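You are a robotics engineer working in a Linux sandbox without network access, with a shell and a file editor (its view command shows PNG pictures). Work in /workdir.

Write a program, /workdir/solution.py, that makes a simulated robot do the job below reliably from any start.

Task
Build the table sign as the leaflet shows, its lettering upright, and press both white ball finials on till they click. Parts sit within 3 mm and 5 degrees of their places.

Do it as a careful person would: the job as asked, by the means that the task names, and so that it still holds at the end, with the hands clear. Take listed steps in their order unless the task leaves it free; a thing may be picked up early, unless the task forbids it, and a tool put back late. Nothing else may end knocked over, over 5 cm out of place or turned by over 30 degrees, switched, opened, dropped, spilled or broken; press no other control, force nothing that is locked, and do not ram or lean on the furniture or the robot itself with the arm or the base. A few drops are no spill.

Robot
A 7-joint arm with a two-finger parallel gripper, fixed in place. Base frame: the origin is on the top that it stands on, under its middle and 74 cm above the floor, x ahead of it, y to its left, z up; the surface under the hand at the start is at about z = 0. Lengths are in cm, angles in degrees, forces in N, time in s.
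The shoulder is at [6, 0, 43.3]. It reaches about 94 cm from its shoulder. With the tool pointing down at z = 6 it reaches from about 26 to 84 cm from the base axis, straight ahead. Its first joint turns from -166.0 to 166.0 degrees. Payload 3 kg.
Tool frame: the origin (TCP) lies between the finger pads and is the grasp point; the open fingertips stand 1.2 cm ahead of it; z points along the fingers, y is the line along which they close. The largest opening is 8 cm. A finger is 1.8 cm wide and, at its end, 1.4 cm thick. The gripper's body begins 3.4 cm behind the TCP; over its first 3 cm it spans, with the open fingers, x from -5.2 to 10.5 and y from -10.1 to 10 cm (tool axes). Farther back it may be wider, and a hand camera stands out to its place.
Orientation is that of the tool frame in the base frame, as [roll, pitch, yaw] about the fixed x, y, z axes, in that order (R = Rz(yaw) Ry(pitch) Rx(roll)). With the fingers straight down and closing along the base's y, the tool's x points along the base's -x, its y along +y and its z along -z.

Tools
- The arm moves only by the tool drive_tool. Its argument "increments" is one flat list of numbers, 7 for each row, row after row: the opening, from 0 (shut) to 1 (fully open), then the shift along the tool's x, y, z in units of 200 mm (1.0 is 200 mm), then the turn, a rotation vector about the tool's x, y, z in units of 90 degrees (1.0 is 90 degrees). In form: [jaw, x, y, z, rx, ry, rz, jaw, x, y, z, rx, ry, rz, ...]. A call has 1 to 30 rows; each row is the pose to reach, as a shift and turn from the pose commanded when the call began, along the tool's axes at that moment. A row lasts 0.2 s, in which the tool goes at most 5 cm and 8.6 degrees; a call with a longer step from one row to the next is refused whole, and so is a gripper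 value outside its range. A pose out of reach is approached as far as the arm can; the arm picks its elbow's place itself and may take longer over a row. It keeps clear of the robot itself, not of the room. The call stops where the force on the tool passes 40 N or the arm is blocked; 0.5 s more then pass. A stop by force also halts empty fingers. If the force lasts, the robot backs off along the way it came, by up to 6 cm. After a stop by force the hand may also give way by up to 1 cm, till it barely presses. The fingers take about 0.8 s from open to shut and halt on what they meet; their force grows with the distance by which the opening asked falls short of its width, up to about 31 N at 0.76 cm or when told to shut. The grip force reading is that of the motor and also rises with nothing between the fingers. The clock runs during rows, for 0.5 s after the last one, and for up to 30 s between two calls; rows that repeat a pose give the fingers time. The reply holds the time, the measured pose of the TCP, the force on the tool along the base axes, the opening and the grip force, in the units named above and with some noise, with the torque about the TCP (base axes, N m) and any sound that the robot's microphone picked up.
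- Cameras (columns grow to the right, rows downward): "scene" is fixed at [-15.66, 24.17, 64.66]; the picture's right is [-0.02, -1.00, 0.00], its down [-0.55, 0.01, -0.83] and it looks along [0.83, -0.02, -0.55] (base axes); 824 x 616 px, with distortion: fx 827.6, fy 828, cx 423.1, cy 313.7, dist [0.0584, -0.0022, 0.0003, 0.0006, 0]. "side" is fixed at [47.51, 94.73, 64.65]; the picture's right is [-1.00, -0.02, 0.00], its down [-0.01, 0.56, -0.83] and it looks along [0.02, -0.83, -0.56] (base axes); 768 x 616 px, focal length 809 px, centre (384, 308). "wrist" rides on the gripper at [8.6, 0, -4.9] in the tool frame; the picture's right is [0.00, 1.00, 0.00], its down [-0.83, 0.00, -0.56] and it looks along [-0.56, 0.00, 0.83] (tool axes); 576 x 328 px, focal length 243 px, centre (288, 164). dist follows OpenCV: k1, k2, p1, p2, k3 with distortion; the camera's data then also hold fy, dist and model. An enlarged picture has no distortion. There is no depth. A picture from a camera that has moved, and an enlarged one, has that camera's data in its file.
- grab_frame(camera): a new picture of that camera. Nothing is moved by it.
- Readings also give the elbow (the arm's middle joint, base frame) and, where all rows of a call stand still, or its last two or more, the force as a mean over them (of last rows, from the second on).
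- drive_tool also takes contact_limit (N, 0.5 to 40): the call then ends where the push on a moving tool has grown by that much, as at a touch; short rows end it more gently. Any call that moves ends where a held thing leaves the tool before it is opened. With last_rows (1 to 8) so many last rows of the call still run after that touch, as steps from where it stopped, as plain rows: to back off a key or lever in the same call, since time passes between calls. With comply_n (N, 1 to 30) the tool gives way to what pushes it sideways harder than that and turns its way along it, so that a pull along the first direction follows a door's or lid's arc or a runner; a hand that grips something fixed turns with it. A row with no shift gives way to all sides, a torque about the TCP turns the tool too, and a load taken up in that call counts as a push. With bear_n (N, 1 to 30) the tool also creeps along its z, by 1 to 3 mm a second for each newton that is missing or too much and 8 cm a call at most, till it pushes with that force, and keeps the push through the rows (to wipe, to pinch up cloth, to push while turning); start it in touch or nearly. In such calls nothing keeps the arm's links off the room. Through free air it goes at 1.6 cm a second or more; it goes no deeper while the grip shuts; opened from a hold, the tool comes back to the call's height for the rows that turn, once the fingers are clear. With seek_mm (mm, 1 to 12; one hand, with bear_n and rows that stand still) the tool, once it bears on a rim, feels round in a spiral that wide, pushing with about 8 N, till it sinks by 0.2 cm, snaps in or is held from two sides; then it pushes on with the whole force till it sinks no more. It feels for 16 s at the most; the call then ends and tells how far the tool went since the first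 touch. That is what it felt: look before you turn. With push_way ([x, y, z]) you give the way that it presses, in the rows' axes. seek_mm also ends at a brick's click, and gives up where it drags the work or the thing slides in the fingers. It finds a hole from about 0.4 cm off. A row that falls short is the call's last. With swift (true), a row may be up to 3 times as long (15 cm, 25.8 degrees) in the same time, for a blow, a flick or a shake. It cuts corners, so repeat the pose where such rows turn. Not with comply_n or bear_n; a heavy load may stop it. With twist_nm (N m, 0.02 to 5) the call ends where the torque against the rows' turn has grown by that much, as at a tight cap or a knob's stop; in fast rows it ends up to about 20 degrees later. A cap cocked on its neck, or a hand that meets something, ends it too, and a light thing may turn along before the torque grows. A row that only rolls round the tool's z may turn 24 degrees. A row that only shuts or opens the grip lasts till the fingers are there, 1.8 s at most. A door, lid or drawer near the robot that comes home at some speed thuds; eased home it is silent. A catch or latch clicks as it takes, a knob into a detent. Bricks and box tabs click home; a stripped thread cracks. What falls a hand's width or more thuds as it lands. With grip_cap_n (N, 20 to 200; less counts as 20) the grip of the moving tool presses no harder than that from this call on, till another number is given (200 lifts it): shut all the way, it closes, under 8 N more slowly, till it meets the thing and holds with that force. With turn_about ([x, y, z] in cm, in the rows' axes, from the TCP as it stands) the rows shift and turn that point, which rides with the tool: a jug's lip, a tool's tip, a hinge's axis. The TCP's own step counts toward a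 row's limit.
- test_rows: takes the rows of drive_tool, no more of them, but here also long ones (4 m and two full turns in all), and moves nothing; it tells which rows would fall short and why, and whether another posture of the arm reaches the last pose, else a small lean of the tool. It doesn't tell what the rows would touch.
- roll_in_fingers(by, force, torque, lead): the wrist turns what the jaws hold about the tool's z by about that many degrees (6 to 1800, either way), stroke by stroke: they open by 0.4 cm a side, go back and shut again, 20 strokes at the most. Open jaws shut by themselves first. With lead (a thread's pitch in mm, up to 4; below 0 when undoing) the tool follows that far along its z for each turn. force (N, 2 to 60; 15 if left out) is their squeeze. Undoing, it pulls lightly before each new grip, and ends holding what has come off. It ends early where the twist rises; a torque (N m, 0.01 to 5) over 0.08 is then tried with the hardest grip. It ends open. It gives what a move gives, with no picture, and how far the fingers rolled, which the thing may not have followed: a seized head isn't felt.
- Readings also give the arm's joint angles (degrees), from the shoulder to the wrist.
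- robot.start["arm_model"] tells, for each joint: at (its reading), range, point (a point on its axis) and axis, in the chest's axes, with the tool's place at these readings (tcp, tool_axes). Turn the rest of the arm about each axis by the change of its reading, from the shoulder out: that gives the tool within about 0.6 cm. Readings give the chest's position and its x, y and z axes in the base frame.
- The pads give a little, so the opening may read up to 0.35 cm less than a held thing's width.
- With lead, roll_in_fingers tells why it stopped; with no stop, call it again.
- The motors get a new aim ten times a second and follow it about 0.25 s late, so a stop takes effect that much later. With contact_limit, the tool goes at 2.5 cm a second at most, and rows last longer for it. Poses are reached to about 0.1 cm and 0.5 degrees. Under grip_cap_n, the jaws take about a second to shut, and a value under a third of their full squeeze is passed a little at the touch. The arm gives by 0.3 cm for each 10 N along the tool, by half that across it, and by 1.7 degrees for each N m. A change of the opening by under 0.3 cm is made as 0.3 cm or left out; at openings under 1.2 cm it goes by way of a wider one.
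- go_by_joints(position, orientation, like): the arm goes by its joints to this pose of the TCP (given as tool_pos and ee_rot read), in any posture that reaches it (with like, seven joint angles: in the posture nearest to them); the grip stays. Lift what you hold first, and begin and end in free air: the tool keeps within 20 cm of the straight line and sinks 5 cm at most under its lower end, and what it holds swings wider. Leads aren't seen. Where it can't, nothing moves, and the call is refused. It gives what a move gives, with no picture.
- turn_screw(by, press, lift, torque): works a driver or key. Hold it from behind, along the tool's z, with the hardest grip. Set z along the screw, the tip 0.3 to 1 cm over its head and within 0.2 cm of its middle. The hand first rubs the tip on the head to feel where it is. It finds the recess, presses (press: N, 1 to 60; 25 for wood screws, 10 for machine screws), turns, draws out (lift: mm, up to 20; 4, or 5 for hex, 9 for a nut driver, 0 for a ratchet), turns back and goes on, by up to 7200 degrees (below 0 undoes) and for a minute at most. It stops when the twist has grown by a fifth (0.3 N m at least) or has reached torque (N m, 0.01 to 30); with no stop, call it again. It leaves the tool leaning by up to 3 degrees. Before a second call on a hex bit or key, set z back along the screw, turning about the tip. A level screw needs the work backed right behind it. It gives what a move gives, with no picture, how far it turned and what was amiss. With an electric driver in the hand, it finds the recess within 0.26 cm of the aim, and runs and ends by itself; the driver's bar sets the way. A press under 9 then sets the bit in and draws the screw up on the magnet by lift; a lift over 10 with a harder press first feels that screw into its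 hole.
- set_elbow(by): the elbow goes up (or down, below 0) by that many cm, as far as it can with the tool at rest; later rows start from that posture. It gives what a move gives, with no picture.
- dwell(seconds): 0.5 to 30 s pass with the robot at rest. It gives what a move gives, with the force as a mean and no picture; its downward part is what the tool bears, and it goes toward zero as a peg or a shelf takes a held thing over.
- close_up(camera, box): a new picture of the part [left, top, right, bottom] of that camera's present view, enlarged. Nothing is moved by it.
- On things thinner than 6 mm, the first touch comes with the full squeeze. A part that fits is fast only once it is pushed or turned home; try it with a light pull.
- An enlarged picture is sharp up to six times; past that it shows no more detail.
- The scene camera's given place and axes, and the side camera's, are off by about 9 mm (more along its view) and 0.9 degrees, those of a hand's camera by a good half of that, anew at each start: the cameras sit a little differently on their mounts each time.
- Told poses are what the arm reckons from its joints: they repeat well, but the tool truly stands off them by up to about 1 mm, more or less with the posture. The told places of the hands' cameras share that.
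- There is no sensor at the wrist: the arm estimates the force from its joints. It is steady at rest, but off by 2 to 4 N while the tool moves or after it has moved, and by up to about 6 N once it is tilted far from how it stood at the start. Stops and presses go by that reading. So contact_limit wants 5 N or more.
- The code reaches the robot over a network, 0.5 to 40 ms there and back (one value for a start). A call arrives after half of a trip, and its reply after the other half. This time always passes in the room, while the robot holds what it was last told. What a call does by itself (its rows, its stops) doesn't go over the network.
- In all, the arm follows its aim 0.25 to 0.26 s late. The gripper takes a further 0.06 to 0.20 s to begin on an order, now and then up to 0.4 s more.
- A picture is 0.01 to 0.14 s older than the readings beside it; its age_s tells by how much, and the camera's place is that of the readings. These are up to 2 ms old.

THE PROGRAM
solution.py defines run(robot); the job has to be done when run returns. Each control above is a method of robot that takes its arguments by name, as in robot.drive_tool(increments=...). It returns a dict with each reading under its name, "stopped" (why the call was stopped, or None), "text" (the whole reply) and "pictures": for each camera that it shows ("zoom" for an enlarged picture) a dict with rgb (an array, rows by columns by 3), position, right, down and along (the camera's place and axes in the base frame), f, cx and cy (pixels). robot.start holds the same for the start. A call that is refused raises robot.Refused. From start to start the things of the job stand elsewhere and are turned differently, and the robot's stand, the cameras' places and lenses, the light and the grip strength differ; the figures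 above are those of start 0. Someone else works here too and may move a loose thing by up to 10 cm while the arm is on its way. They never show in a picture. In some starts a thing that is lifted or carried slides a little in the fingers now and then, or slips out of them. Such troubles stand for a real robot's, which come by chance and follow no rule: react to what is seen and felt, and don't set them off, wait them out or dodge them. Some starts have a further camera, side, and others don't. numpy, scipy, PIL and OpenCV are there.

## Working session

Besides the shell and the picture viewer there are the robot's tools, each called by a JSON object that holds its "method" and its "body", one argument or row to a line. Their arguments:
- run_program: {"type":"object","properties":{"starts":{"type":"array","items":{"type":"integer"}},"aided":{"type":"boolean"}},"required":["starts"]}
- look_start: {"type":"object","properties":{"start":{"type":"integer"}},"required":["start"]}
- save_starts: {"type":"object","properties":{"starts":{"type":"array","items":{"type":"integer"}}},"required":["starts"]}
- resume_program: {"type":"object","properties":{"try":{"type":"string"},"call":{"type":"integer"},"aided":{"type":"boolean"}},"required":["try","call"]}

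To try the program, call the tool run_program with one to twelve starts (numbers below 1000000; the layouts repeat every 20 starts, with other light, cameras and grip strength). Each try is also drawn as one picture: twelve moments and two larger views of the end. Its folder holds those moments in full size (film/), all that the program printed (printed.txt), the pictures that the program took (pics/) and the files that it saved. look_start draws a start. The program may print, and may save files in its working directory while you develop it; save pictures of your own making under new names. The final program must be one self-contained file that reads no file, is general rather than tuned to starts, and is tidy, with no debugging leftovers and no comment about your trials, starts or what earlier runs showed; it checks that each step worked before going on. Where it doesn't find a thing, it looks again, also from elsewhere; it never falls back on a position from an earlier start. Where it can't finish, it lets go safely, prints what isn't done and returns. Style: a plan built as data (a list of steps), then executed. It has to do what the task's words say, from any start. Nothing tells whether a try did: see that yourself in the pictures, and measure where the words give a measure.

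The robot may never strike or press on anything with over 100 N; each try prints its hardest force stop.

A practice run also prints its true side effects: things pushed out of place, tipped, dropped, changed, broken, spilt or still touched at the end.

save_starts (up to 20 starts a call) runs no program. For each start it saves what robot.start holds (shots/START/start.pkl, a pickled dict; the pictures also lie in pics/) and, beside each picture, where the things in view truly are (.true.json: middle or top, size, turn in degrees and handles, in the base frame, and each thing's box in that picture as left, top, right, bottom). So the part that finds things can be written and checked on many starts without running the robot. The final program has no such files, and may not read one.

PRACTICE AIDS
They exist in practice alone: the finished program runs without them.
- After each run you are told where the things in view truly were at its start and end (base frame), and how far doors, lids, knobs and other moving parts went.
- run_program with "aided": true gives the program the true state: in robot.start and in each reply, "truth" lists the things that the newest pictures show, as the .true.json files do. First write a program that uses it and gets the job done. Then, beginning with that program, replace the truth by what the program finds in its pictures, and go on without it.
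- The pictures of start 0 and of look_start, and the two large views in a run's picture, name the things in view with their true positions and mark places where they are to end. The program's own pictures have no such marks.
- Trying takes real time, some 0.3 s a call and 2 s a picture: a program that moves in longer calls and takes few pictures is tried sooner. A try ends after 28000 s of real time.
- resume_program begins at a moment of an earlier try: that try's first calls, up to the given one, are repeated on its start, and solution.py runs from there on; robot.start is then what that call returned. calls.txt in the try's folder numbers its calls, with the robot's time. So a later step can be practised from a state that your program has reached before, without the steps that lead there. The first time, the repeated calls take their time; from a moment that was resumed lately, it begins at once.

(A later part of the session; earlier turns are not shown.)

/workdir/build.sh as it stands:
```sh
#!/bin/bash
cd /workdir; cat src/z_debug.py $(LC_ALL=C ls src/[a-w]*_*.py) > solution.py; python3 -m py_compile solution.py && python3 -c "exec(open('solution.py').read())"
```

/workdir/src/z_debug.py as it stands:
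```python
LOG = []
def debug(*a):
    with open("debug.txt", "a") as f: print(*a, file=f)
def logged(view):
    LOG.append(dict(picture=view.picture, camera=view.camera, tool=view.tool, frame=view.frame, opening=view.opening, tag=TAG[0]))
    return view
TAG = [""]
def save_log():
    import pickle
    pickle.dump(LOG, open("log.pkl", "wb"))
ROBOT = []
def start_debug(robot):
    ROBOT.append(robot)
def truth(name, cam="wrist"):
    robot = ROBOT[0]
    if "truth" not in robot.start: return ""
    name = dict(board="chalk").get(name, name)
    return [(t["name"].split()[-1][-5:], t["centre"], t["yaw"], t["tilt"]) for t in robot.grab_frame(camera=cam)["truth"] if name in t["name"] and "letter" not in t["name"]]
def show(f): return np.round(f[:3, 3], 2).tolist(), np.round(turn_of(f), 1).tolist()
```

View /workdir/tmp/m.png

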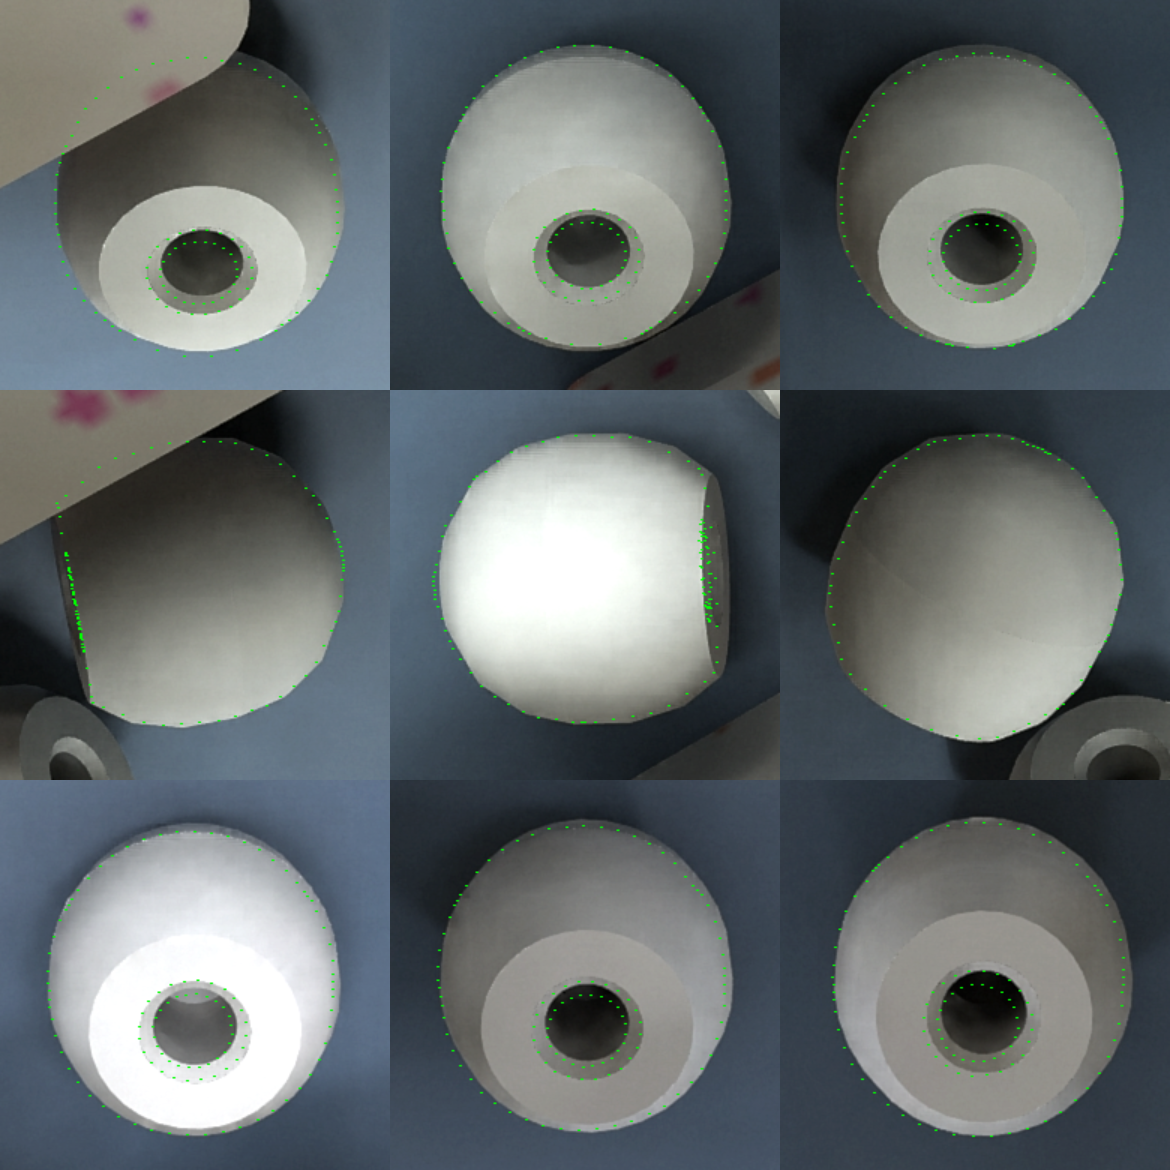

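```bash
cd /workdir && ./build.sh && wc -l src/*.py && cat src/a_head.py src/b_shape.py src/c_kit.py
```

```text
   81 src/a_head.py
   86 src/b_shape.py
  100 src/c_kit.py
   81 src/d_arm.py
   70 src/e_hand.py
  196 src/f_vision.py
   67 src/fa_spot.py
   43 src/g_eyes.py
  127 src/h_space.py
  227 src/i_scout.py
  222 src/j_build.py
   19 src/z_debug.py
 1319 total
"""Build the table sign: two posts into the foot, the board into their grooves, a finial on each post.

Lengths are in cm, angles in degrees, forces in N. A pose is a 4 x 4 matrix in the base frame.
"""
import functools
import itertools
from collections import namedtuple

import cv2
import numpy as np
from scipy.spatial import ConvexHull
from scipy.spatial.transform import Rotation


class Trouble(Exception):
    """A step did not work; the message says what was seen or felt."""


class Lost(Trouble):
    """A part has left the fingers."""


# ---------------------------------------------------------------- poses

UP = np.array([0.0, 0.0, 1.0])


def pose(position=(0, 0, 0), turn=(0, 0, 0)):
    """A pose from a position and a rotation vector."""
    result = np.eye(4)
    result[:3, :3] = cv2.Rodrigues(np.radians(np.asarray(turn, float)))[0]
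    result[:3, 3] = position
    return result


def flat(x, y, z=0.0, yaw=0.0):
    return pose((x, y, z), (0, 0, yaw))


def inverse(frame):
    result = np.eye(4)
    result[:3, :3] = frame[:3, :3].T
    result[:3, 3] = -frame[:3, :3].T @ frame[:3, 3]
    return result


def carry(frame, points):
    return np.asarray(points, float) @ frame[:3, :3].T + frame[:3, 3]


def shifted(frame, by):
    return pose(by) @ frame


def raised(frame, by):
    return shifted(frame, UP * by)


def turn_of(frame):
    return Rotation.from_matrix(frame[:3, :3]).as_rotvec(degrees=True)


def heading(vector):
    return np.degrees(np.arctan2(vector[1], vector[0]))


def lean_of(frame):
    return np.degrees(np.arccos(np.clip(frame[2, 2], -1, 1)))


def wrap(angle):
    return (angle + 180) % 360 - 180


def norm(vector, axis=-1):
    return np.linalg.norm(vector, axis=axis)


def unit(vector):
    vector = np.asarray(vector, float)
    return vector / np.maximum(norm(vector)[..., None], 1e-9)


# ---------------------------------------------------------------- shapes

def box(xs, ys, zs):
    return np.array(list(itertools.product(xs, ys, zs)), float)


def prism(outline, zs):
    return np.array([(x, y, z) for x, y in outline for z in zs], float)


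def rounded(length, width, radius):
    angles = np.radians(np.arange(4)[:, None] * 90 + np.linspace(0, 90, 4)).ravel()
    corners = np.repeat([(1, 1), (-1, 1), (-1, -1), (1, -1)], 4, 0) * (length / 2 - radius, width / 2 - radius)
    return corners + radius * np.c_[np.cos(angles), np.sin(angles)]


def lathe(profile, x=0.0):
    angles = np.radians(np.arange(0, 360, 15))
    return np.array([(x + r * np.cos(a), r * np.sin(a), z) for r, z in profile for a in angles])


def rim(x, length, width, z):
    """The edges of a rectangular opening in a top face."""
    corners = np.array([(1, 1, 0), (-1, 1, 0), (-1, -1, 0), (1, -1, 0)]) * (length / 2, width / 2, 0) + (x, 0, z)
    return [(a, b, UP, UP, True) for a, b in zip(corners, np.roll(corners, -1, 0))]


def solid_edges(corners):
    """The edges of a convex solid: both ends, the normals of both faces, and whether it is a crease."""
    hull = ConvexHull(corners)
    edges = []
    for face, others in enumerate(hull.neighbors):
        for k, other in enumerate(others):
            one, two = hull.equations[face, :3], hull.equations[other, :3]
            if other > face and one @ two < 0.9999:
                a, b = corners[np.delete(hull.simplices[face], k)]
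                edges.append((a, b, one, two, one @ two < 0.5))
    return edges


COMPASS = unit([way for way in itertools.product(range(-2, 3), repeat=3) if max(map(abs, way)) == 2])


class Shape:
    """Convex solids that block sight and the hand, and points on the edges that a camera can see."""

    def __init__(self, solids, edges=None, spacing=0.25):
        self.solids = solids
        self.planes = [np.unique(ConvexHull(s).equations.round(4), axis=0) for s in solids]
        self.bounds = [np.vstack([p, np.c_[COMPASS, -(s @ COMPASS.T).max(0)]]) for p, s in zip(self.planes, solids)]
        self.corners = np.vstack(solids)
        self.middle = (self.corners.min(0) + self.corners.max(0)) / 2
        self.radius = norm(self.corners - self.middle).max()
        if edges is None:
            edges = [edge for solid in solids for edge in solid_edges(solid)]
        rows = []
        for a, b, one, two, crease in edges:
            count = max(1, round(norm(b - a) / spacing))
            for share in (np.arange(count) + 0.5) / count:
                rows.append(np.r_[a + share * (b - a), unit(b - a), one, two, crease])
        rows = np.array(rows).reshape(-1, 13)
        self.points, self.tangents, self.one, self.two = np.split(rows[:, :12], 4, axis=1)
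        self.crease = rows[:, 12] > 0

    def facing(self, eye):
        sight = unit(eye - self.points)
        one, two = (sight * self.one).sum(1) > 0, (sight * self.two).sum(1) > 0
        return (one != two) | (self.crease & one)

    def hides(self, eye, points, margin):
        """Which points have one of the solids, grown by the margin, between them and the eye."""
        hidden = np.zeros(len(points), bool)
        for planes in self.planes:
            start = points @ planes[:, :3].T + planes[:, 3] - margin
            rate = (eye - points) @ planes[:, :3].T
            cross = -start / np.where(np.abs(rate) < 1e-9, 1e-9, rate)
            enter = np.where(rate <= -1e-9, cross, 0).max(1, initial=0)
            leave = np.where(rate > -1e-9, cross, 1).min(1, initial=1)
            hidden |= enter < leave
        return hidden

    def distance(self, points):
        """A lower bound on how far each point lies outside the shape."""
        return np.min([(points @ p[:, :3].T + p[:, 3]).max(-1) for p in self.bounds], axis=0)


# ---------------------------------------------------------------- the kit's parts

MAX_OPENING = 8.0
FOOT_TOP, SOCKET_X = 3.2, 6.65
TENON, POST_TOP, PEG_X, PEG_TOP = 1.8, 13.6, 0.5, 14.6
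RACK_TOP, RACK_X = 2.55, 3.2
EASEL_TOP, BOARD_IN_EASEL, BOARD_REST, BOARD_THICKNESS = 3.1, 7.2, 6.0, 0.35
BALL_MIDDLE, BALL_TOP = 1.05, 2.2


def slab(length, width, top, corner, openings=()):
    """A block that lies on the table. Shadows blur its lower edges, so only the upper ones count."""
    corners = prism(rounded(length, width, corner), (0, top))
    edges = [edge for edge in solid_edges(corners) if min(edge[0][2], edge[1][2]) > 0]
    return Shape([corners], edges + [edge for opening in openings for edge in rim(*opening, top)], 0.3)


def post_shape():
    """Upright, the origin under the tenon and the groove toward -x."""
    shaft = box((-1.1, 1.1), (-0.9, 0.9), (TENON, POST_TOP))
    tenon = np.vstack([box((-0.7, 0.7), (-0.6, 0.6), (0.12, TENON)), box((-0.58, 0.58), (-0.48, 0.48), (0,))])
    peg = lathe([(0.3, POST_TOP), (0.3, PEG_TOP - 0.2), (0.2, PEG_TOP)], PEG_X)
    edges = [e for e in solid_edges(shaft) if not (e[0][0] < 0 and e[1][0] < 0 and e[0][2] == e[1][2])]
    edges += [e for e in solid_edges(tenon) if min(e[0][2], e[1][2]) < TENON]
    edges += [e for e in solid_edges(peg) if max(e[0][2], e[1][2]) > POST_TOP]
    edges.append((np.array((-0.1, -0.3, POST_TOP)), np.array((-0.1, 0.3, POST_TOP)), UP, UP, True))
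    for z, (y, end) in itertools.product((TENON, POST_TOP), ((-0.9, -0.5), (0.9, 0.5))):
        edges.append((np.array((-1.1, y, z)), np.array((-1.1, end, z)), (-1, 0, 0), UP * np.sign(z - 7), True))
    return Shape([shaft, tenon, peg], edges, 0.12)


def board_shape():
    """Upright in the x-z plane, the origin at its middle."""
    eighth = np.array([(0, 6.48), (0.3, 6.08), (0.5, 5.9), (0.8, 5.68), (1.1, 5.56), (1.4, 5.53), (1.8, 5.55),
                       (2.3, 5.67), (2.8, 5.82), (3.3, 5.94), (3.8, 5.99), (4.2, 5.97), (4.6, 5.85), (5.0, 5.63),
                       (5.33, 5.33)])
    quarter = np.vstack([eighth, eighth[-2:0:-1, ::-1]])
    quarter = np.c_[quarter[:, 0], np.zeros(len(quarter)), quarter[:, 1]]
    outline = np.vstack([carry(pose(turn=(0, angle, 0)), quarter) for angle in (0, 90, 180, 270)])
    across, half = np.array([0.0, 1.0, 0.0]), BOARD_THICKNESS / 2
    normals = unit(np.cross(np.roll(outline, -1, 0) - outline, across))
    edges = []
    for a, b, normal, last in zip(outline, np.roll(outline, -1, 0), normals, np.roll(normals, 1, 0)):
        edges += [(a + half * face, b + half * face, normal, face, True) for face in (across, -across)]
        edges += [(a - half * across, a + half * across, normal, last, normal @ last < 0.5)] * 3
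    core, points = rounded(11, 11, 1.5), [(6.45, 0), (0, 6.45), (-6.45, 0), (0, -6.45)]
    lobes = [rounded(4, 4, 1.9) + (x, z) for x in (-3.93, 3.93) for z in (-3.93, 3.93)]
    return Shape([prism(part, (-half, half))[:, (0, 2, 1)] for part in (core, points, *lobes)], edges, 0.1)


def leaflet_shape():
    """A card that leans back over a base plate, its print toward -y."""
    front, ridge, back = (-9.65, 0.35), (5.5, 26.45), (9.75, 0.1)
    corners = np.array([(x, y, z) for x in (-21, 21) for y, z in (front, ridge, back)], float)
    pairs = ((0, 3), (1, 4), (2, 5), (0, 1), (3, 4), (0, 2), (3, 5))
    return Shape([corners], [(corners[a], corners[b], UP, UP, True) for a, b in pairs], 0.7)


def finger_shape(side):
    """One finger in the tool frame, its pad's face at y = 0."""
    pad = box((-0.9, 0.9), (0, side * 1.44), (-0.45, 1.2))
    stem = np.vstack([box((-0.9, 0.9), (side * 0.8, side * 1.6), (-0.45,)), box((-1.05, 1.05), (side * 0.9, side * 3), (-3.4,))])
    return Shape([pad, stem], [])


def finger_lines(side):
    """The edges of a finger that the wrist camera sees."""
    lines = np.array([(0.788, 0.080, 1.105, 0.810, 1.360, 1.103), (0.898, 0.943, -0.417, 0.885, 0.950, 0.763),
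                      (0.892, 1.438, -0.417, 0.893, 1.427, 0.763), (0.876, 0.300, -0.475, 0.871, 0.850, -0.478),
                      (-0.869, 0.060, -0.477, -0.876, 0.800, -0.493), (-0.803, 0.809, -0.524, 0.797, 0.806, -0.531),
                      (0.914, 1.588, -0.578, 0.962, 1.997, -1.262), (-0.804, -0.012, -0.492, -0.353, -0.004, -0.492)])
    core = box((-0.1, 0.1), (side * 0.4, side * 0.5), (0.3, 0.4))
    front = (1, 0, 0)
    return Shape([core], [(a, b, front, front, True) for a, b in lines.reshape(-1, 2, 3) * (1, side, 1)], 0.04)


FOOT = slab(20, 8, FOOT_TOP, 0.6, [(-SOCKET_X, 1.44, 1.24), (SOCKET_X, 1.44, 1.24), (0, 2.56, 0.52)])
RACK = slab(13, 6, RACK_TOP, 0.3)
EASEL = slab(15, 4.45, EASEL_TOP, 0.3, [(0, 13.1, 0.44)])
POST = post_shape()
BOARD = board_shape()
BALL = Shape([lathe([(0.88, 0), (1.1, 0.45), (1.155, 1.05), (1.085, 1.45), (0.88, 1.8), (0.54, 2.06), (0.15, BALL_TOP)])], spacing=0.15)
LEAFLET = leaflet_shape()
PLINTH = Shape([box((-20, 15.5), (-12, 24), (5.5, 10.5)), box((-12, 15), (-9, 9), (0, 30))], [])
MAST = Shape([prism(rounded(7, 7, 3) + (-15, 18.5), (10, 100))], [])
FINGERS = {side: finger_shape(side) for side in (-1, 1)}
FINGER_LINES = {side: finger_lines(side) for side in (-1, 1)}

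POST_HEAD = box((-1.1, 1.1), (-0.9, 0.9), (POST_TOP - 1.5, PEG_TOP))
BOARD_EDGE = np.array([[(6, 0, -3.8), (6, 0, 3.8)], [(6, 0, 3.8), (5.3, 0, 5.3)],
                       [(5.3, 0, 5.3), (3.8, 0, 6)], [(3.8, 0, 6), (1, 0, 5.6)]])

GROUPS = {
    "foot": [("foot", FOOT, np.eye(4))],
    "rack": [("rack", RACK, np.eye(4))] + [("post", POST, flat(x, 0, 0.7)) for x in (-RACK_X, RACK_X)],
    "easel": [("easel", EASEL, np.eye(4)), ("board", BOARD, flat(0, 0, BOARD_IN_EASEL))],
    "finial": [("finial", BALL, np.eye(4))],
}
```

```bash
cd /workdir && cat src/d_arm.py src/e_hand.py src/z_debug.py
```

```text
# ---------------------------------------------------------------- the arm's geometry

class Arm:
    """Kinematics of the arm, for many postures at once. Postures are planned with the elbow on top."""

    def __init__(self, start):
        model = start["arm_model"]
        chest = np.eye(4)
        chest[:3, :3], chest[:3, 3] = np.array(start["chest axes"]).T, start["chest position"]
        self.at = np.array(model["at"], float)
        self.low, self.high = np.array(model["range"], float).T
        self.points = carry(chest, model["point"])
        self.axes = unit(np.array(model["axis"]) @ chest[:3, :3].T)
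        self.tool = np.eye(4)
        self.tool[:3, :3] = Rotation.from_matrix(chest[:3, :3] @ np.array(model["tool_axes"]).T).as_matrix()
        self.tool[:3, 3] = carry(chest, model["tcp"])
        self.base = self.points[0] * (1, 1, 0)

    def chain(self, joints):
        """The tool's pose and each joint's point and axis."""
        frame = np.tile(np.eye(4), (len(joints), 1, 1))
        points, axes = np.zeros((2, len(joints), 7, 3))
        for k, angles in enumerate((joints - self.at).T):
            points[:, k] = frame[:, :3, :3] @ self.points[k] + frame[:, :3, 3]
            axes[:, k] = frame[:, :3, :3] @ self.axes[k]
            step = np.tile(np.eye(4), (len(joints), 1, 1))
            step[:, :3, :3] = Rotation.from_rotvec(angles[:, None] * self.axes[k], degrees=True).as_matrix()
            step[:, :3, 3] = self.points[k] - step[:, :3, :3] @ self.points[k]
            frame = frame @ step
        return frame @ self.tool, points, axes

    def solve(self, goals, seed=None):
        """Joint angles for each goal, and by how much they miss it."""
        goals = np.asarray(goals)
        low, high = self.low + 3, self.high - 3
        low[3], low[5], low[6], high[6] = 38, 6, -720, 720
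        if seed is None:
            bearing = heading((goals[:, :3, 3] - self.base).T)
            joints = np.tile([0.0, 15, 0, 120, 0, 50, 0], (len(goals), 1))
            joints[:, 0] = bearing
            joints[:, 6] = wrap(bearing - heading(-goals[:, :3, 0].T))
        else:
            joints = np.broadcast_to(seed, (len(goals), 7)).astype(float)
        for _ in range(20):
            tools, points, axes = self.chain(joints)
            turn = Rotation.from_matrix(goals[:, :3, :3] @ tools[:, :3, :3].transpose(0, 2, 1)).as_rotvec()
            error = np.c_[goals[:, :3, 3] - tools[:, :3, 3], 40 * turn]
            rates = np.concatenate([np.cross(axes, tools[:, None, :3, 3] - points), 40 * axes], axis=2)
            rates[:, 2] = 0
            for _ in range(2):
                square = rates @ rates.transpose(0, 2, 1) + 4 * np.eye(7)
                step = np.degrees(np.linalg.solve(square, rates @ error[..., None])[..., 0])
                rates[((joints <= low) & (step < 0)) | ((joints >= high) & (step > 0))] = 0
            joints = np.clip(joints + np.clip(step, -20, 20), low, high)
        if seed is None:
            middle = (self.low[6] + self.high[6]) / 2
            joints[:, 6] = middle + wrap(joints[:, 6] - middle)
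        return joints, norm(error)

    def strain(self, joints, miss):
        """A cost that grows near joint limits, a stretched elbow and a straight wrist."""
        spare = np.minimum(joints - self.low, self.high - joints)
        spare[:, 3] = np.minimum(2.5 * (self.high[3] - joints[:, 3]), joints[:, 3] - 33)
        spare[:, 5] = np.minimum(spare[:, 5], joints[:, 5])
        cost = (np.maximum(1 - spare / 25, 0) ** 2).sum(1) * 6 + (joints[:, 4] / 90) ** 2
        return cost + np.where((miss > 0.15) | (spare.min(1) < 7), 1000 + miss, 0)


def hand_balls(opening):
    """The hand as balls in the tool frame: x, y, z and radius."""
    half = opening / 2
    balls = [(8.8, 0, -5.7, 2.3), (5.5, 0, -7.5, 1.5), (0, 0, -15, 7.5)]
    balls += [(-3.4, y, z, 2) for y in (-1.2, 1.2) for z in (-5.6, -8)]
    balls += [(x, y, -4.9, 1.5) for x in (-1, 1) for y in np.linspace(-8.8, 8.8, 13)]
    balls += [(0, y, -7.6, 3.2) for y in np.linspace(-7.2, 7.2, 7)]
    for side in (-1, 1):
        balls += [(x, side * (half + 0.7), z, 0.72) for x in (-0.3, 0.3) for z in (0.55, -0.5)]
        balls += [(0, side * (half + 1.4), -1.7, 1.1), (0, side * (half + 1.7), -2.8, 1.2)]
    return np.array(balls)


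# ---------------------------------------------------------------- moving the hand

def line(start, goal, step, turn=7.5):
    """Evenly spaced poses after start, the last of them goal."""
    move = inverse(start) @ goal
    shift, spin = move[:3, 3], turn_of(move)
    count = int(max(1, np.ceil(norm(shift) / step), np.ceil(norm(spin) / turn)))
    return [start @ pose(shift * k / count, spin * k / count) for k in range(1, count + 1)]


class Hand:
    """Drives the tool and keeps the newest readings. aim is the pose that was last commanded."""

    def __init__(self, robot):
        self.robot = robot
        self.read(robot.start)
        self.aim = self.tool
        self.jaw = min(self.opening / MAX_OPENING, 1.0)

    def read(self, reply):
        self.tool = pose(reply["tool_pos"])
        self.tool[:3, :3] = Rotation.from_euler("xyz", reply["ee_rot"], degrees=True).as_matrix()
        self.joints = np.array(reply["joint angles"], float)
        self.force = np.array(reply["contact_force"], float)
        self.opening = reply["gripper_width"]
        self.stopped = reply["stopped"]
        self.text = reply["text"]
        debug("   t", reply["t"], "p", reply["tool_pos"], "F", reply["contact_force"], "w", self.opening, "q", self.joints.round().astype(int).tolist(), [l for l in self.text.split("\n") if not l.startswith(("t:", "tool_pos", "ee_rot", "contact_force", "torque", "gripper_", "joint", "elbow", "chest", "mean f"))] or "")  # DEBUG

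    def drive(self, poses, **options):
        """Goes through the poses, one row each. Tells whether the hand got to the last one."""
        while poses:
            steps = [inverse(self.aim) @ p for p in poses[:30]]
            steps = list(itertools.takewhile(lambda s: norm(turn_of(s)) < 165, steps))
            rows = [[self.jaw, *(s[:3, 3] / 20), *(turn_of(s) / 90)] for s in steps]
            self.read(self.robot.drive_tool(increments=np.ravel(rows).tolist(), **options))
            self.aim, poses = poses[len(steps) - 1], poses[len(steps):]
            lag = inverse(self.aim) @ self.tool
            if self.stopped or norm(lag[:3, 3]) > 1.5 or norm(turn_of(lag)) > 4:
                self.aim = self.tool
                return False
        return True

    def go(self, goal, step=3.0, **options):
        return self.drive(line(self.aim, goal, step), **options)

    def feel(self, goal, step=0.5, limit=8):
        """Goes to the goal unless something pushes back first."""
        return self.go(goal, step, contact_limit=limit)

    def set_opening(self, width):
        self.jaw = min(width / MAX_OPENING, 1.0)
        self.drive([self.aim] * 4)

    def rest(self):
        """Lets the arm come to rest in free air; later moves start from where it then stands."""
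        self.read(self.robot.dwell(seconds=0.5))
        self.aim = self.tool

    def swing(self, goal, joints):
        """Goes to the goal by the joints, ending in the posture nearest to the given one."""
        angles = Rotation.from_matrix(goal[:3, :3]).as_euler("xyz", degrees=True)
        try:
            self.read(self.robot.go_by_joints(position=goal[:3, 3].tolist(), orientation=angles.tolist(), like=joints.tolist()))
        except self.robot.Refused:
            return False
        self.rest()
        return True
LOG = []
def debug(*a):
    with open("debug.txt", "a") as f: print(*a, file=f)
def logged(view):
    LOG.append(dict(picture=view.picture, camera=view.camera, tool=view.tool, frame=view.frame, opening=view.opening, tag=TAG[0]))
    return view
TAG = [""]
def save_log():
    import pickle
    pickle.dump(LOG, open("log.pkl", "wb"))
ROBOT = []
def start_debug(robot):
    ROBOT.append(robot)
def truth(name, cam="wrist"):
    robot = ROBOT[0]
    if "truth" not in robot.start: return ""
    name = dict(board="chalk").get(name, name)
    return [(t["name"].split()[-1][-5:], t["centre"], t["yaw"], t["tilt"]) for t in robot.grab_frame(camera=cam)["truth"] if name in t["name"] and "letter" not in t["name"]]
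def show(f): return np.round(f[:3, 3], 2).tolist(), np.round(turn_of(f), 1).tolist()
```

```bash
cd /workdir && cat src/f_vision.py src/fa_spot.py src/g_eyes.py
```

```text
# ---------------------------------------------------------------- pictures

def camera_pose(picture):
    frame = pose(picture["position"])
    axes = np.array([picture["right"], picture["down"], picture["along"]]).T
    frame[:3, :3] = Rotation.from_matrix(axes).as_matrix()
    return frame


def sample(image, pixels):
    """The image's values at pixel positions of shape (rows, columns, 2)."""
    grid = (pixels - 0.5).astype(np.float32)
    return cv2.remap(image, grid[..., 0], grid[..., 1], cv2.INTER_LINEAR, borderMode=cv2.BORDER_CONSTANT)


def doubled(normals):
    """Directions as doubled angles, so that opposite ones are equal."""
    x, y = normals.T
    return np.c_[x * x - y * y, 2 * x * y]


class View:
    """A picture, the pose of its camera, and where the hand was."""

    def __init__(self, picture, frame, tool, opening):
        self.rgb = picture["rgb"]
        self.size = np.array(self.rgb.shape[1::-1])
        self.focus = np.array([picture["f"], picture.get("fy", picture["f"])])
        self.centre = np.array([picture["cx"], picture["cy"]])
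        self.barrel = picture.get("dist", (0.0, 0.0))[:2]
        self.frame, self.tool, self.opening = frame, tool, opening
        self.eye = frame[:3, 3]

    def project(self, points):
        local = (points - self.eye) @ self.frame[:3, :3]
        plane = local[..., :2] / np.maximum(local[..., 2:], 1e-3)
        square = np.minimum((plane ** 2).sum(-1, keepdims=True), 2)
        return self.centre + self.focus * plane * (1 + self.barrel[0] * square + self.barrel[1] * square ** 2)

    def shows(self, pixels, border=0):
        return ((pixels > border) & (pixels < self.size - border)).all(-1)

    def tones(self):
        return cv2.GaussianBlur(np.sqrt(self.rgb.astype(np.float32) + 4), (0, 0), 0.9)

    def warmth(self):
        """High on everything white or wooden, low on the table and on what is dark."""
        return 2 * np.log(self.tones[..., 0]) - 0.8 * np.log(self.tones[..., 2])

    def grain(self):
        """The gradient that noise alone gives."""
        return float(np.median(norm(self.tones[:, 2:] - self.tones[:, :-2]))) + 0.01

    def directions(self):
        """Edge directions as doubled angles, of length near 1 on any clear edge."""
        dx, dy = (cv2.Sobel(self.tones, cv2.CV_32F, *axis, scale=0.25) for axis in ((1, 0), (0, 1)))
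        xx, yy, xy = (dx * dx).sum(2), (dy * dy).sum(2), (dx * dy).sum(2)
        level = cv2.dilate(xx + yy, np.ones((5, 5))) + (4 * self.grain) ** 2
        return np.dstack([(xx - yy) / level, 2 * xy / level])

    def edges_near(self, pixels, normals, reach):
        """How far along each normal the nearest clear edge lies, and how clear it is."""
        offsets = np.arange(-reach - 2, reach + 3)
        across = pixels[:, None] + offsets[:, None] * normals[:, None]
        along = normals[:, None, ::-1] * (1, -1)
        profile = np.mean([sample(self.tones, across + k * along) for k in (-1.5, 0, 1.5)], axis=0)
        slope = norm(profile[:, 2:] - profile[:, :-2])
        before, here, after = slope[:, :-2], slope[:, 1:-1], slope[:, 2:]
        offsets = offsets[2:-2]
        peaks = np.where((here >= before) & (here >= after), here, 0)
        best = np.arange(len(pixels)), np.argmax(peaks * np.exp(-(offsets / reach) ** 2 * 1.5), axis=1)
        fine = 0.5 * (before - after)[best] / np.minimum((before - 2 * here + after)[best], -1e-6)
        gaps = offsets[best[1]] + np.clip(fine, -1, 1)
        found = sample(self.directions, across[best[0], best[1] + 2][None])[0]
        parallel = (unit(found) * doubled(normals)).sum(1) > 0.6
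        return gaps, parallel * np.clip(peaks[best] / self.grain / 2.5 - 0.6, 0, 1)


# ---------------------------------------------------------------- fitting a shape's edges to pictures

class Part:
    """A shape and its pose: in the base frame, or in the tool frame while it is held."""

    def __init__(self, name, shape, frame=None, held=False):
        self.name, self.shape, self.frame, self.held = name, shape, frame, held
        self.mounted = False

    def at(self, tool):
        return tool @ self.frame if self.held else self.frame


def fingers(opening, shapes=FINGERS):
    return [Part("finger", shapes[side], pose((0, side * opening / 2, 0)), held=True) for side in (-1, 1)]


def trace(parts, change, pivot, view, blockers):
    """The parts' visible edge points in a view: pixels, normals, and pixel rates for a shift and a turn."""
    parent = view.tool if parts[0].held else np.eye(4)
    placed = [(part.shape, parent @ change @ part.frame) for part in parts]
    points, tangents = [], []
    for shape, frame in placed:
        keep = shape.facing(carry(inverse(frame), view.eye))
        points.append(carry(frame, shape.points[keep]))
        tangents.append(shape.tangents[keep] @ frame[:3, :3].T)
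    points, tangents = np.vstack(points), np.vstack(tangents)
    keep = view.shows(view.project(points), 4)
    points, tangents = points[keep], tangents[keep]
    hiders = [(*item, -0.01) for item in placed] + [(p.shape, p.at(view.tool), 0.06) for p in blockers]
    for shape, frame, margin in hiders:
        back = inverse(frame)
        keep = ~shape.hides(carry(back, view.eye), carry(back, points), margin)
        points, tangents = points[keep], tangents[keep]
    pixels = view.project(points)
    along = view.project(points + 0.01 * tangents) - pixels
    arm = points - carry(parent, pivot)
    moves = [axis + 0 * arm for axis in parent[:3, :3].T]
    moves += [np.radians(np.cross(axis, arm)) for axis in parent[:3, :3].T]
    rates = np.stack([(view.project(points + 0.01 * move) - pixels) * 100 for move in moves], axis=-1)
    stretch = np.sqrt(norm(along) / max(norm(along).max(initial=0), 1e-9))
    return pixels, unit(along)[:, ::-1] * (1, -1), rates, stretch


def nudge(pivot, step):
    return pose(pivot + step[:3], step[3:]) @ pose(-pivot)


def align(traces, views, spread, random):
    """The shift and turn, within the spread, that lays the traced edges on edges of the same direction."""
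    middle, scatter = np.zeros(6), np.diag(spread ** 2)
    best = middle
    for _ in range(7):
        tries = random.multivariate_normal(middle, scatter, 1500)
        tries[0] = best
        score, count = np.zeros(len(tries)), 1e-9
        for (pixels, normals, rates, weight), view in zip(traces, views):
            if len(pixels) < 3:
                continue
            pick = random.permutation(len(pixels))[:160]
            moved = pixels[pick] + np.einsum("nij,kj->kni", rates[pick], tries)
            sway = np.median(np.einsum("kni,ni->kn", moved - pixels[pick], normals[pick]).std(0))
            blur = np.clip(sway / 5, 0.8, 12)
            found = sample(cv2.GaussianBlur(view.directions, (0, 0), blur), moved) * (1 + blur / 2)
            score += (found * doubled(normals[pick])).sum(-1) @ weight[pick]
            count += weight[pick].sum()
        score = score / count - 0.004 * ((tries / spread) ** 2).sum(1)
        elite = tries[np.argsort(-score)[:40]]
        best, middle = elite[0], elite[:10].mean(0)
        scatter = 0.8 * np.cov(elite.T) + 0.1 * scatter
    return best


def fit(parts, views, spread, blockers=(), pivot=None):
    """Fits parts, as one rigid body, to the edges in the views.

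    spread tells how far it may be off: along and about the axes of the frame that it is given in.
    Returns the change of pose and the share of its visible edges that the pictures confirm.
    """
    spread = np.array(spread, float)
    pivot = parts[0].frame[:3, 3] if pivot is None else np.array(pivot, float)

    def traced(total):
        return [trace(parts, nudge(pivot, total), pivot + total[:3], view, blockers) for view in views]

    def refine(total):
        for reach in (7, 5, 4, 3, 3):
            rows = [(np.einsum("ni,nij->nj", normals, rates), *view.edges_near(pixels, normals, reach), weight,
                     norm(rates[:, 0, :3]))
                    for (pixels, normals, rates, weight), view in zip(traced(total), views) if len(pixels)]
            if sum(len(row[0]) for row in rows) < 20:
                return np.zeros(6), 0.0
            rates, gaps, clear, weight, scale = (np.concatenate(column) for column in zip(*rows))
            step = np.zeros(6)
            for _ in range(5):
                left = gaps - rates @ step
                trust = 0.3 * weight * clear / (1 + (left / (reach / 4)) ** 2)
                square = (rates.T * trust) @ rates + np.diag(spread ** -2)
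                step = np.linalg.solve(square, (rates.T * trust) @ gaps - total / spread ** 2)
            total = total + step
        confirmed = np.minimum(3 * clear, 1) / (1 + (left / np.clip(0.025 * scale, 1.3, 2.5)) ** 4)
        return total, float(np.average(confirmed, weights=weight))

    random = np.random.default_rng(0)
    best = refine(np.zeros(6))
    for anew in (True, False, True, False):
        middle = np.zeros(6) if anew else best[0]
        guess = middle + align(traced(middle), views, spread if anew else spread / 3, random)
        best = max(best, refine(guess), key=lambda result: result[1])
        if best[1] > 0.85:
            break
    return nudge(pivot, best[0]), best[1]


# ---------------------------------------------------------------- spotting things in wide pictures

Pattern = namedtuple("Pattern", "outlines cell yaws")
"""Level outlines, each a height and corners that have the brighter side on their left; the search's steps."""


def oblong(length, width, x=0.0):
    return np.array([(1, 1), (-1, 1), (-1, -1), (1, -1), (1, 1)]) * (length / 2, width / 2) + (x, 0)


PATTERNS = {
    "foot": Pattern([(FOOT_TOP, oblong(20, 8)), (FOOT_TOP, oblong(2.56, 0.52)[::-1])]
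                    + [(FOOT_TOP, oblong(1.44, 1.24, x)[::-1]) for x in (-SOCKET_X, SOCKET_X)], 0.4, range(0, 180, 4)),
    "rack": Pattern([(RACK_TOP, oblong(13, 6))], 0.4, range(0, 180, 5)),
    "easel": Pattern([(EASEL_TOP, oblong(15, 4.45))], 0.4, range(0, 180, 5)),
    "finial": Pattern([(BALL_MIDDLE, lathe([(1.2, 0)])[np.arange(25) % 24, :2])], 0.25, [0]),
    "leaflet": Pattern([(0.35, [(-21, -8), (-21, -9.65), (21, -9.65), (21, -8)]), (26.45, [(21, 5.5), (-21, 5.5)])]
                       + [(z, [(x, y - x / 7), (x, y + x / 7)]) for z, y in ((7, -5.8), (18, 0.6)) for x in (-21, 21)],
                       0.7, range(0, 360, 3)),
}


def slopes(views, grid, height):
    """Which way things get brighter and redder, on a level plane as the views show it."""
    points = np.dstack([grid, np.full(grid.shape[:2], height)])
    total = np.zeros(grid.shape, np.float32)
    for view in views:
        pixels = view.project(points)
        plane = cv2.GaussianBlur(sample(view.warmth, pixels), (0, 0), 0.7)
        slope = np.dstack([cv2.Sobel(plane, cv2.CV_32F, *axis, scale=0.25) for axis in ((1, 0), (0, 1))])
        seen = cv2.erode(view.shows(pixels, 2).astype(np.uint8), np.ones((7, 7)))
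        total += slope * (seen / (norm(slope) + 0.08))[..., None]
    return total / len(views)


def spot(pattern, views, middle, radius):
    """Yields the poses where the pattern's outlines fit best, each with its score."""
    steps = np.arange(-radius, radius, pattern.cell)
    grid = np.dstack(np.meshgrid(steps, steps)) + middle[:2]
    strokes = {}
    for height, corners in pattern.outlines:
        for a, b in zip(np.array(corners, float), corners[1:]):
            count = int(np.ceil(2 * norm(b - a) / pattern.cell))
            left = np.array([a[1] - b[1], b[0] - a[0]]) / count
            strokes.setdefault(height, []).extend((a + (k + 0.5) / count * (b - a), left) for k in range(count))
    strokes = {height: np.array(rows) for height, rows in strokes.items()}
    length = sum(norm(rows[:, 1]).sum() for rows in strokes.values())
    maps = {height: cv2.split(slopes(views, grid, height)) for height in strokes}
    best, turns = np.full(grid.shape[:2], -1.0), np.zeros(grid.shape[:2])
    for yaw in pattern.yaws:
        score = 0
        for height, rows in strokes.items():
            points, normals = (rows @ flat(0, 0, 0, yaw)[:2, :2].T).transpose(1, 0, 2)
            cells = np.round(points / pattern.cell).astype(int)
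            half = np.abs(cells).max()
            for image, weights in zip(maps[height], normals.T):
                kernel = np.zeros((2 * half + 1, 2 * half + 1), np.float32)
                np.add.at(kernel, (half + cells[:, 1], half + cells[:, 0]), weights / length)
                score = score + cv2.filter2D(image, -1, kernel, borderType=cv2.BORDER_CONSTANT)
        turns[score > best] = yaw
        best = np.maximum(best, score)
    while best.max() > 0.15:
        cell = np.unravel_index(best.argmax(), best.shape)
        yield flat(*grid[cell], 0, turns[cell]), best[cell]
        best[norm(grid - grid[cell]) < 7 * pattern.cell] = 0


# ---------------------------------------------------------------- the cameras

class Eyes:
    """Takes pictures. mount is what the wrist camera truly sits off its told place, in the tool frame."""

    def __init__(self, robot, hand):
        self.robot, self.hand = robot, hand
        self.first = robot.start["pictures"]
        self.seat = inverse(hand.tool) @ camera_pose(self.first["wrist"])
        self.mount = np.eye(4)

    def view(self, camera, picture, tool=None):
        frame = camera_pose(picture)
        if camera == "wrist":
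            tool = frame @ inverse(self.seat) if tool is None else tool
            frame = tool @ self.mount @ self.seat
        view = View(picture, frame, self.hand.tool if tool is None else tool, self.hand.opening)
        view.camera, view.picture = camera, picture  # DEBUG
        return view

    def expected(self, camera="wrist", tool=None):
        """The view that the camera has now, or would have from the given tool pose, without a new picture."""
        return self.view(camera, self.first[camera], self.hand.tool if tool is None else tool)

    def whole(self, camera="wrist"):
        return logged(self.view(camera, self.robot.grab_frame(camera=camera)["pictures"][camera]))

    def close(self, points, slack, camera="wrist"):
        """An enlarged picture of the points and slack cm around them, or None where they are out of view."""
        wide = self.expected(camera)
        pixels = wide.project(points)
        inside = wide.shows(pixels)
        if not inside.any():
            return None
        pad = slack * wide.focus[0] / norm(points[inside] - wide.eye).mean()
        pixels = np.clip(pixels, 0, wide.size)
        low, high = pixels.min(0) - pad, pixels.max(0) + pad
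        half = wide.size / 2 * np.clip(((high - low) / wide.size).max(), 1 / 6, 0.95)
        middle = np.clip((low + high) / 2, half, wide.size - half)
        window = np.r_[middle - half, middle + half].astype(int).tolist()
        return logged(self.view(camera, self.robot.close_up(camera=camera, box=window)["pictures"]["zoom"]))
```

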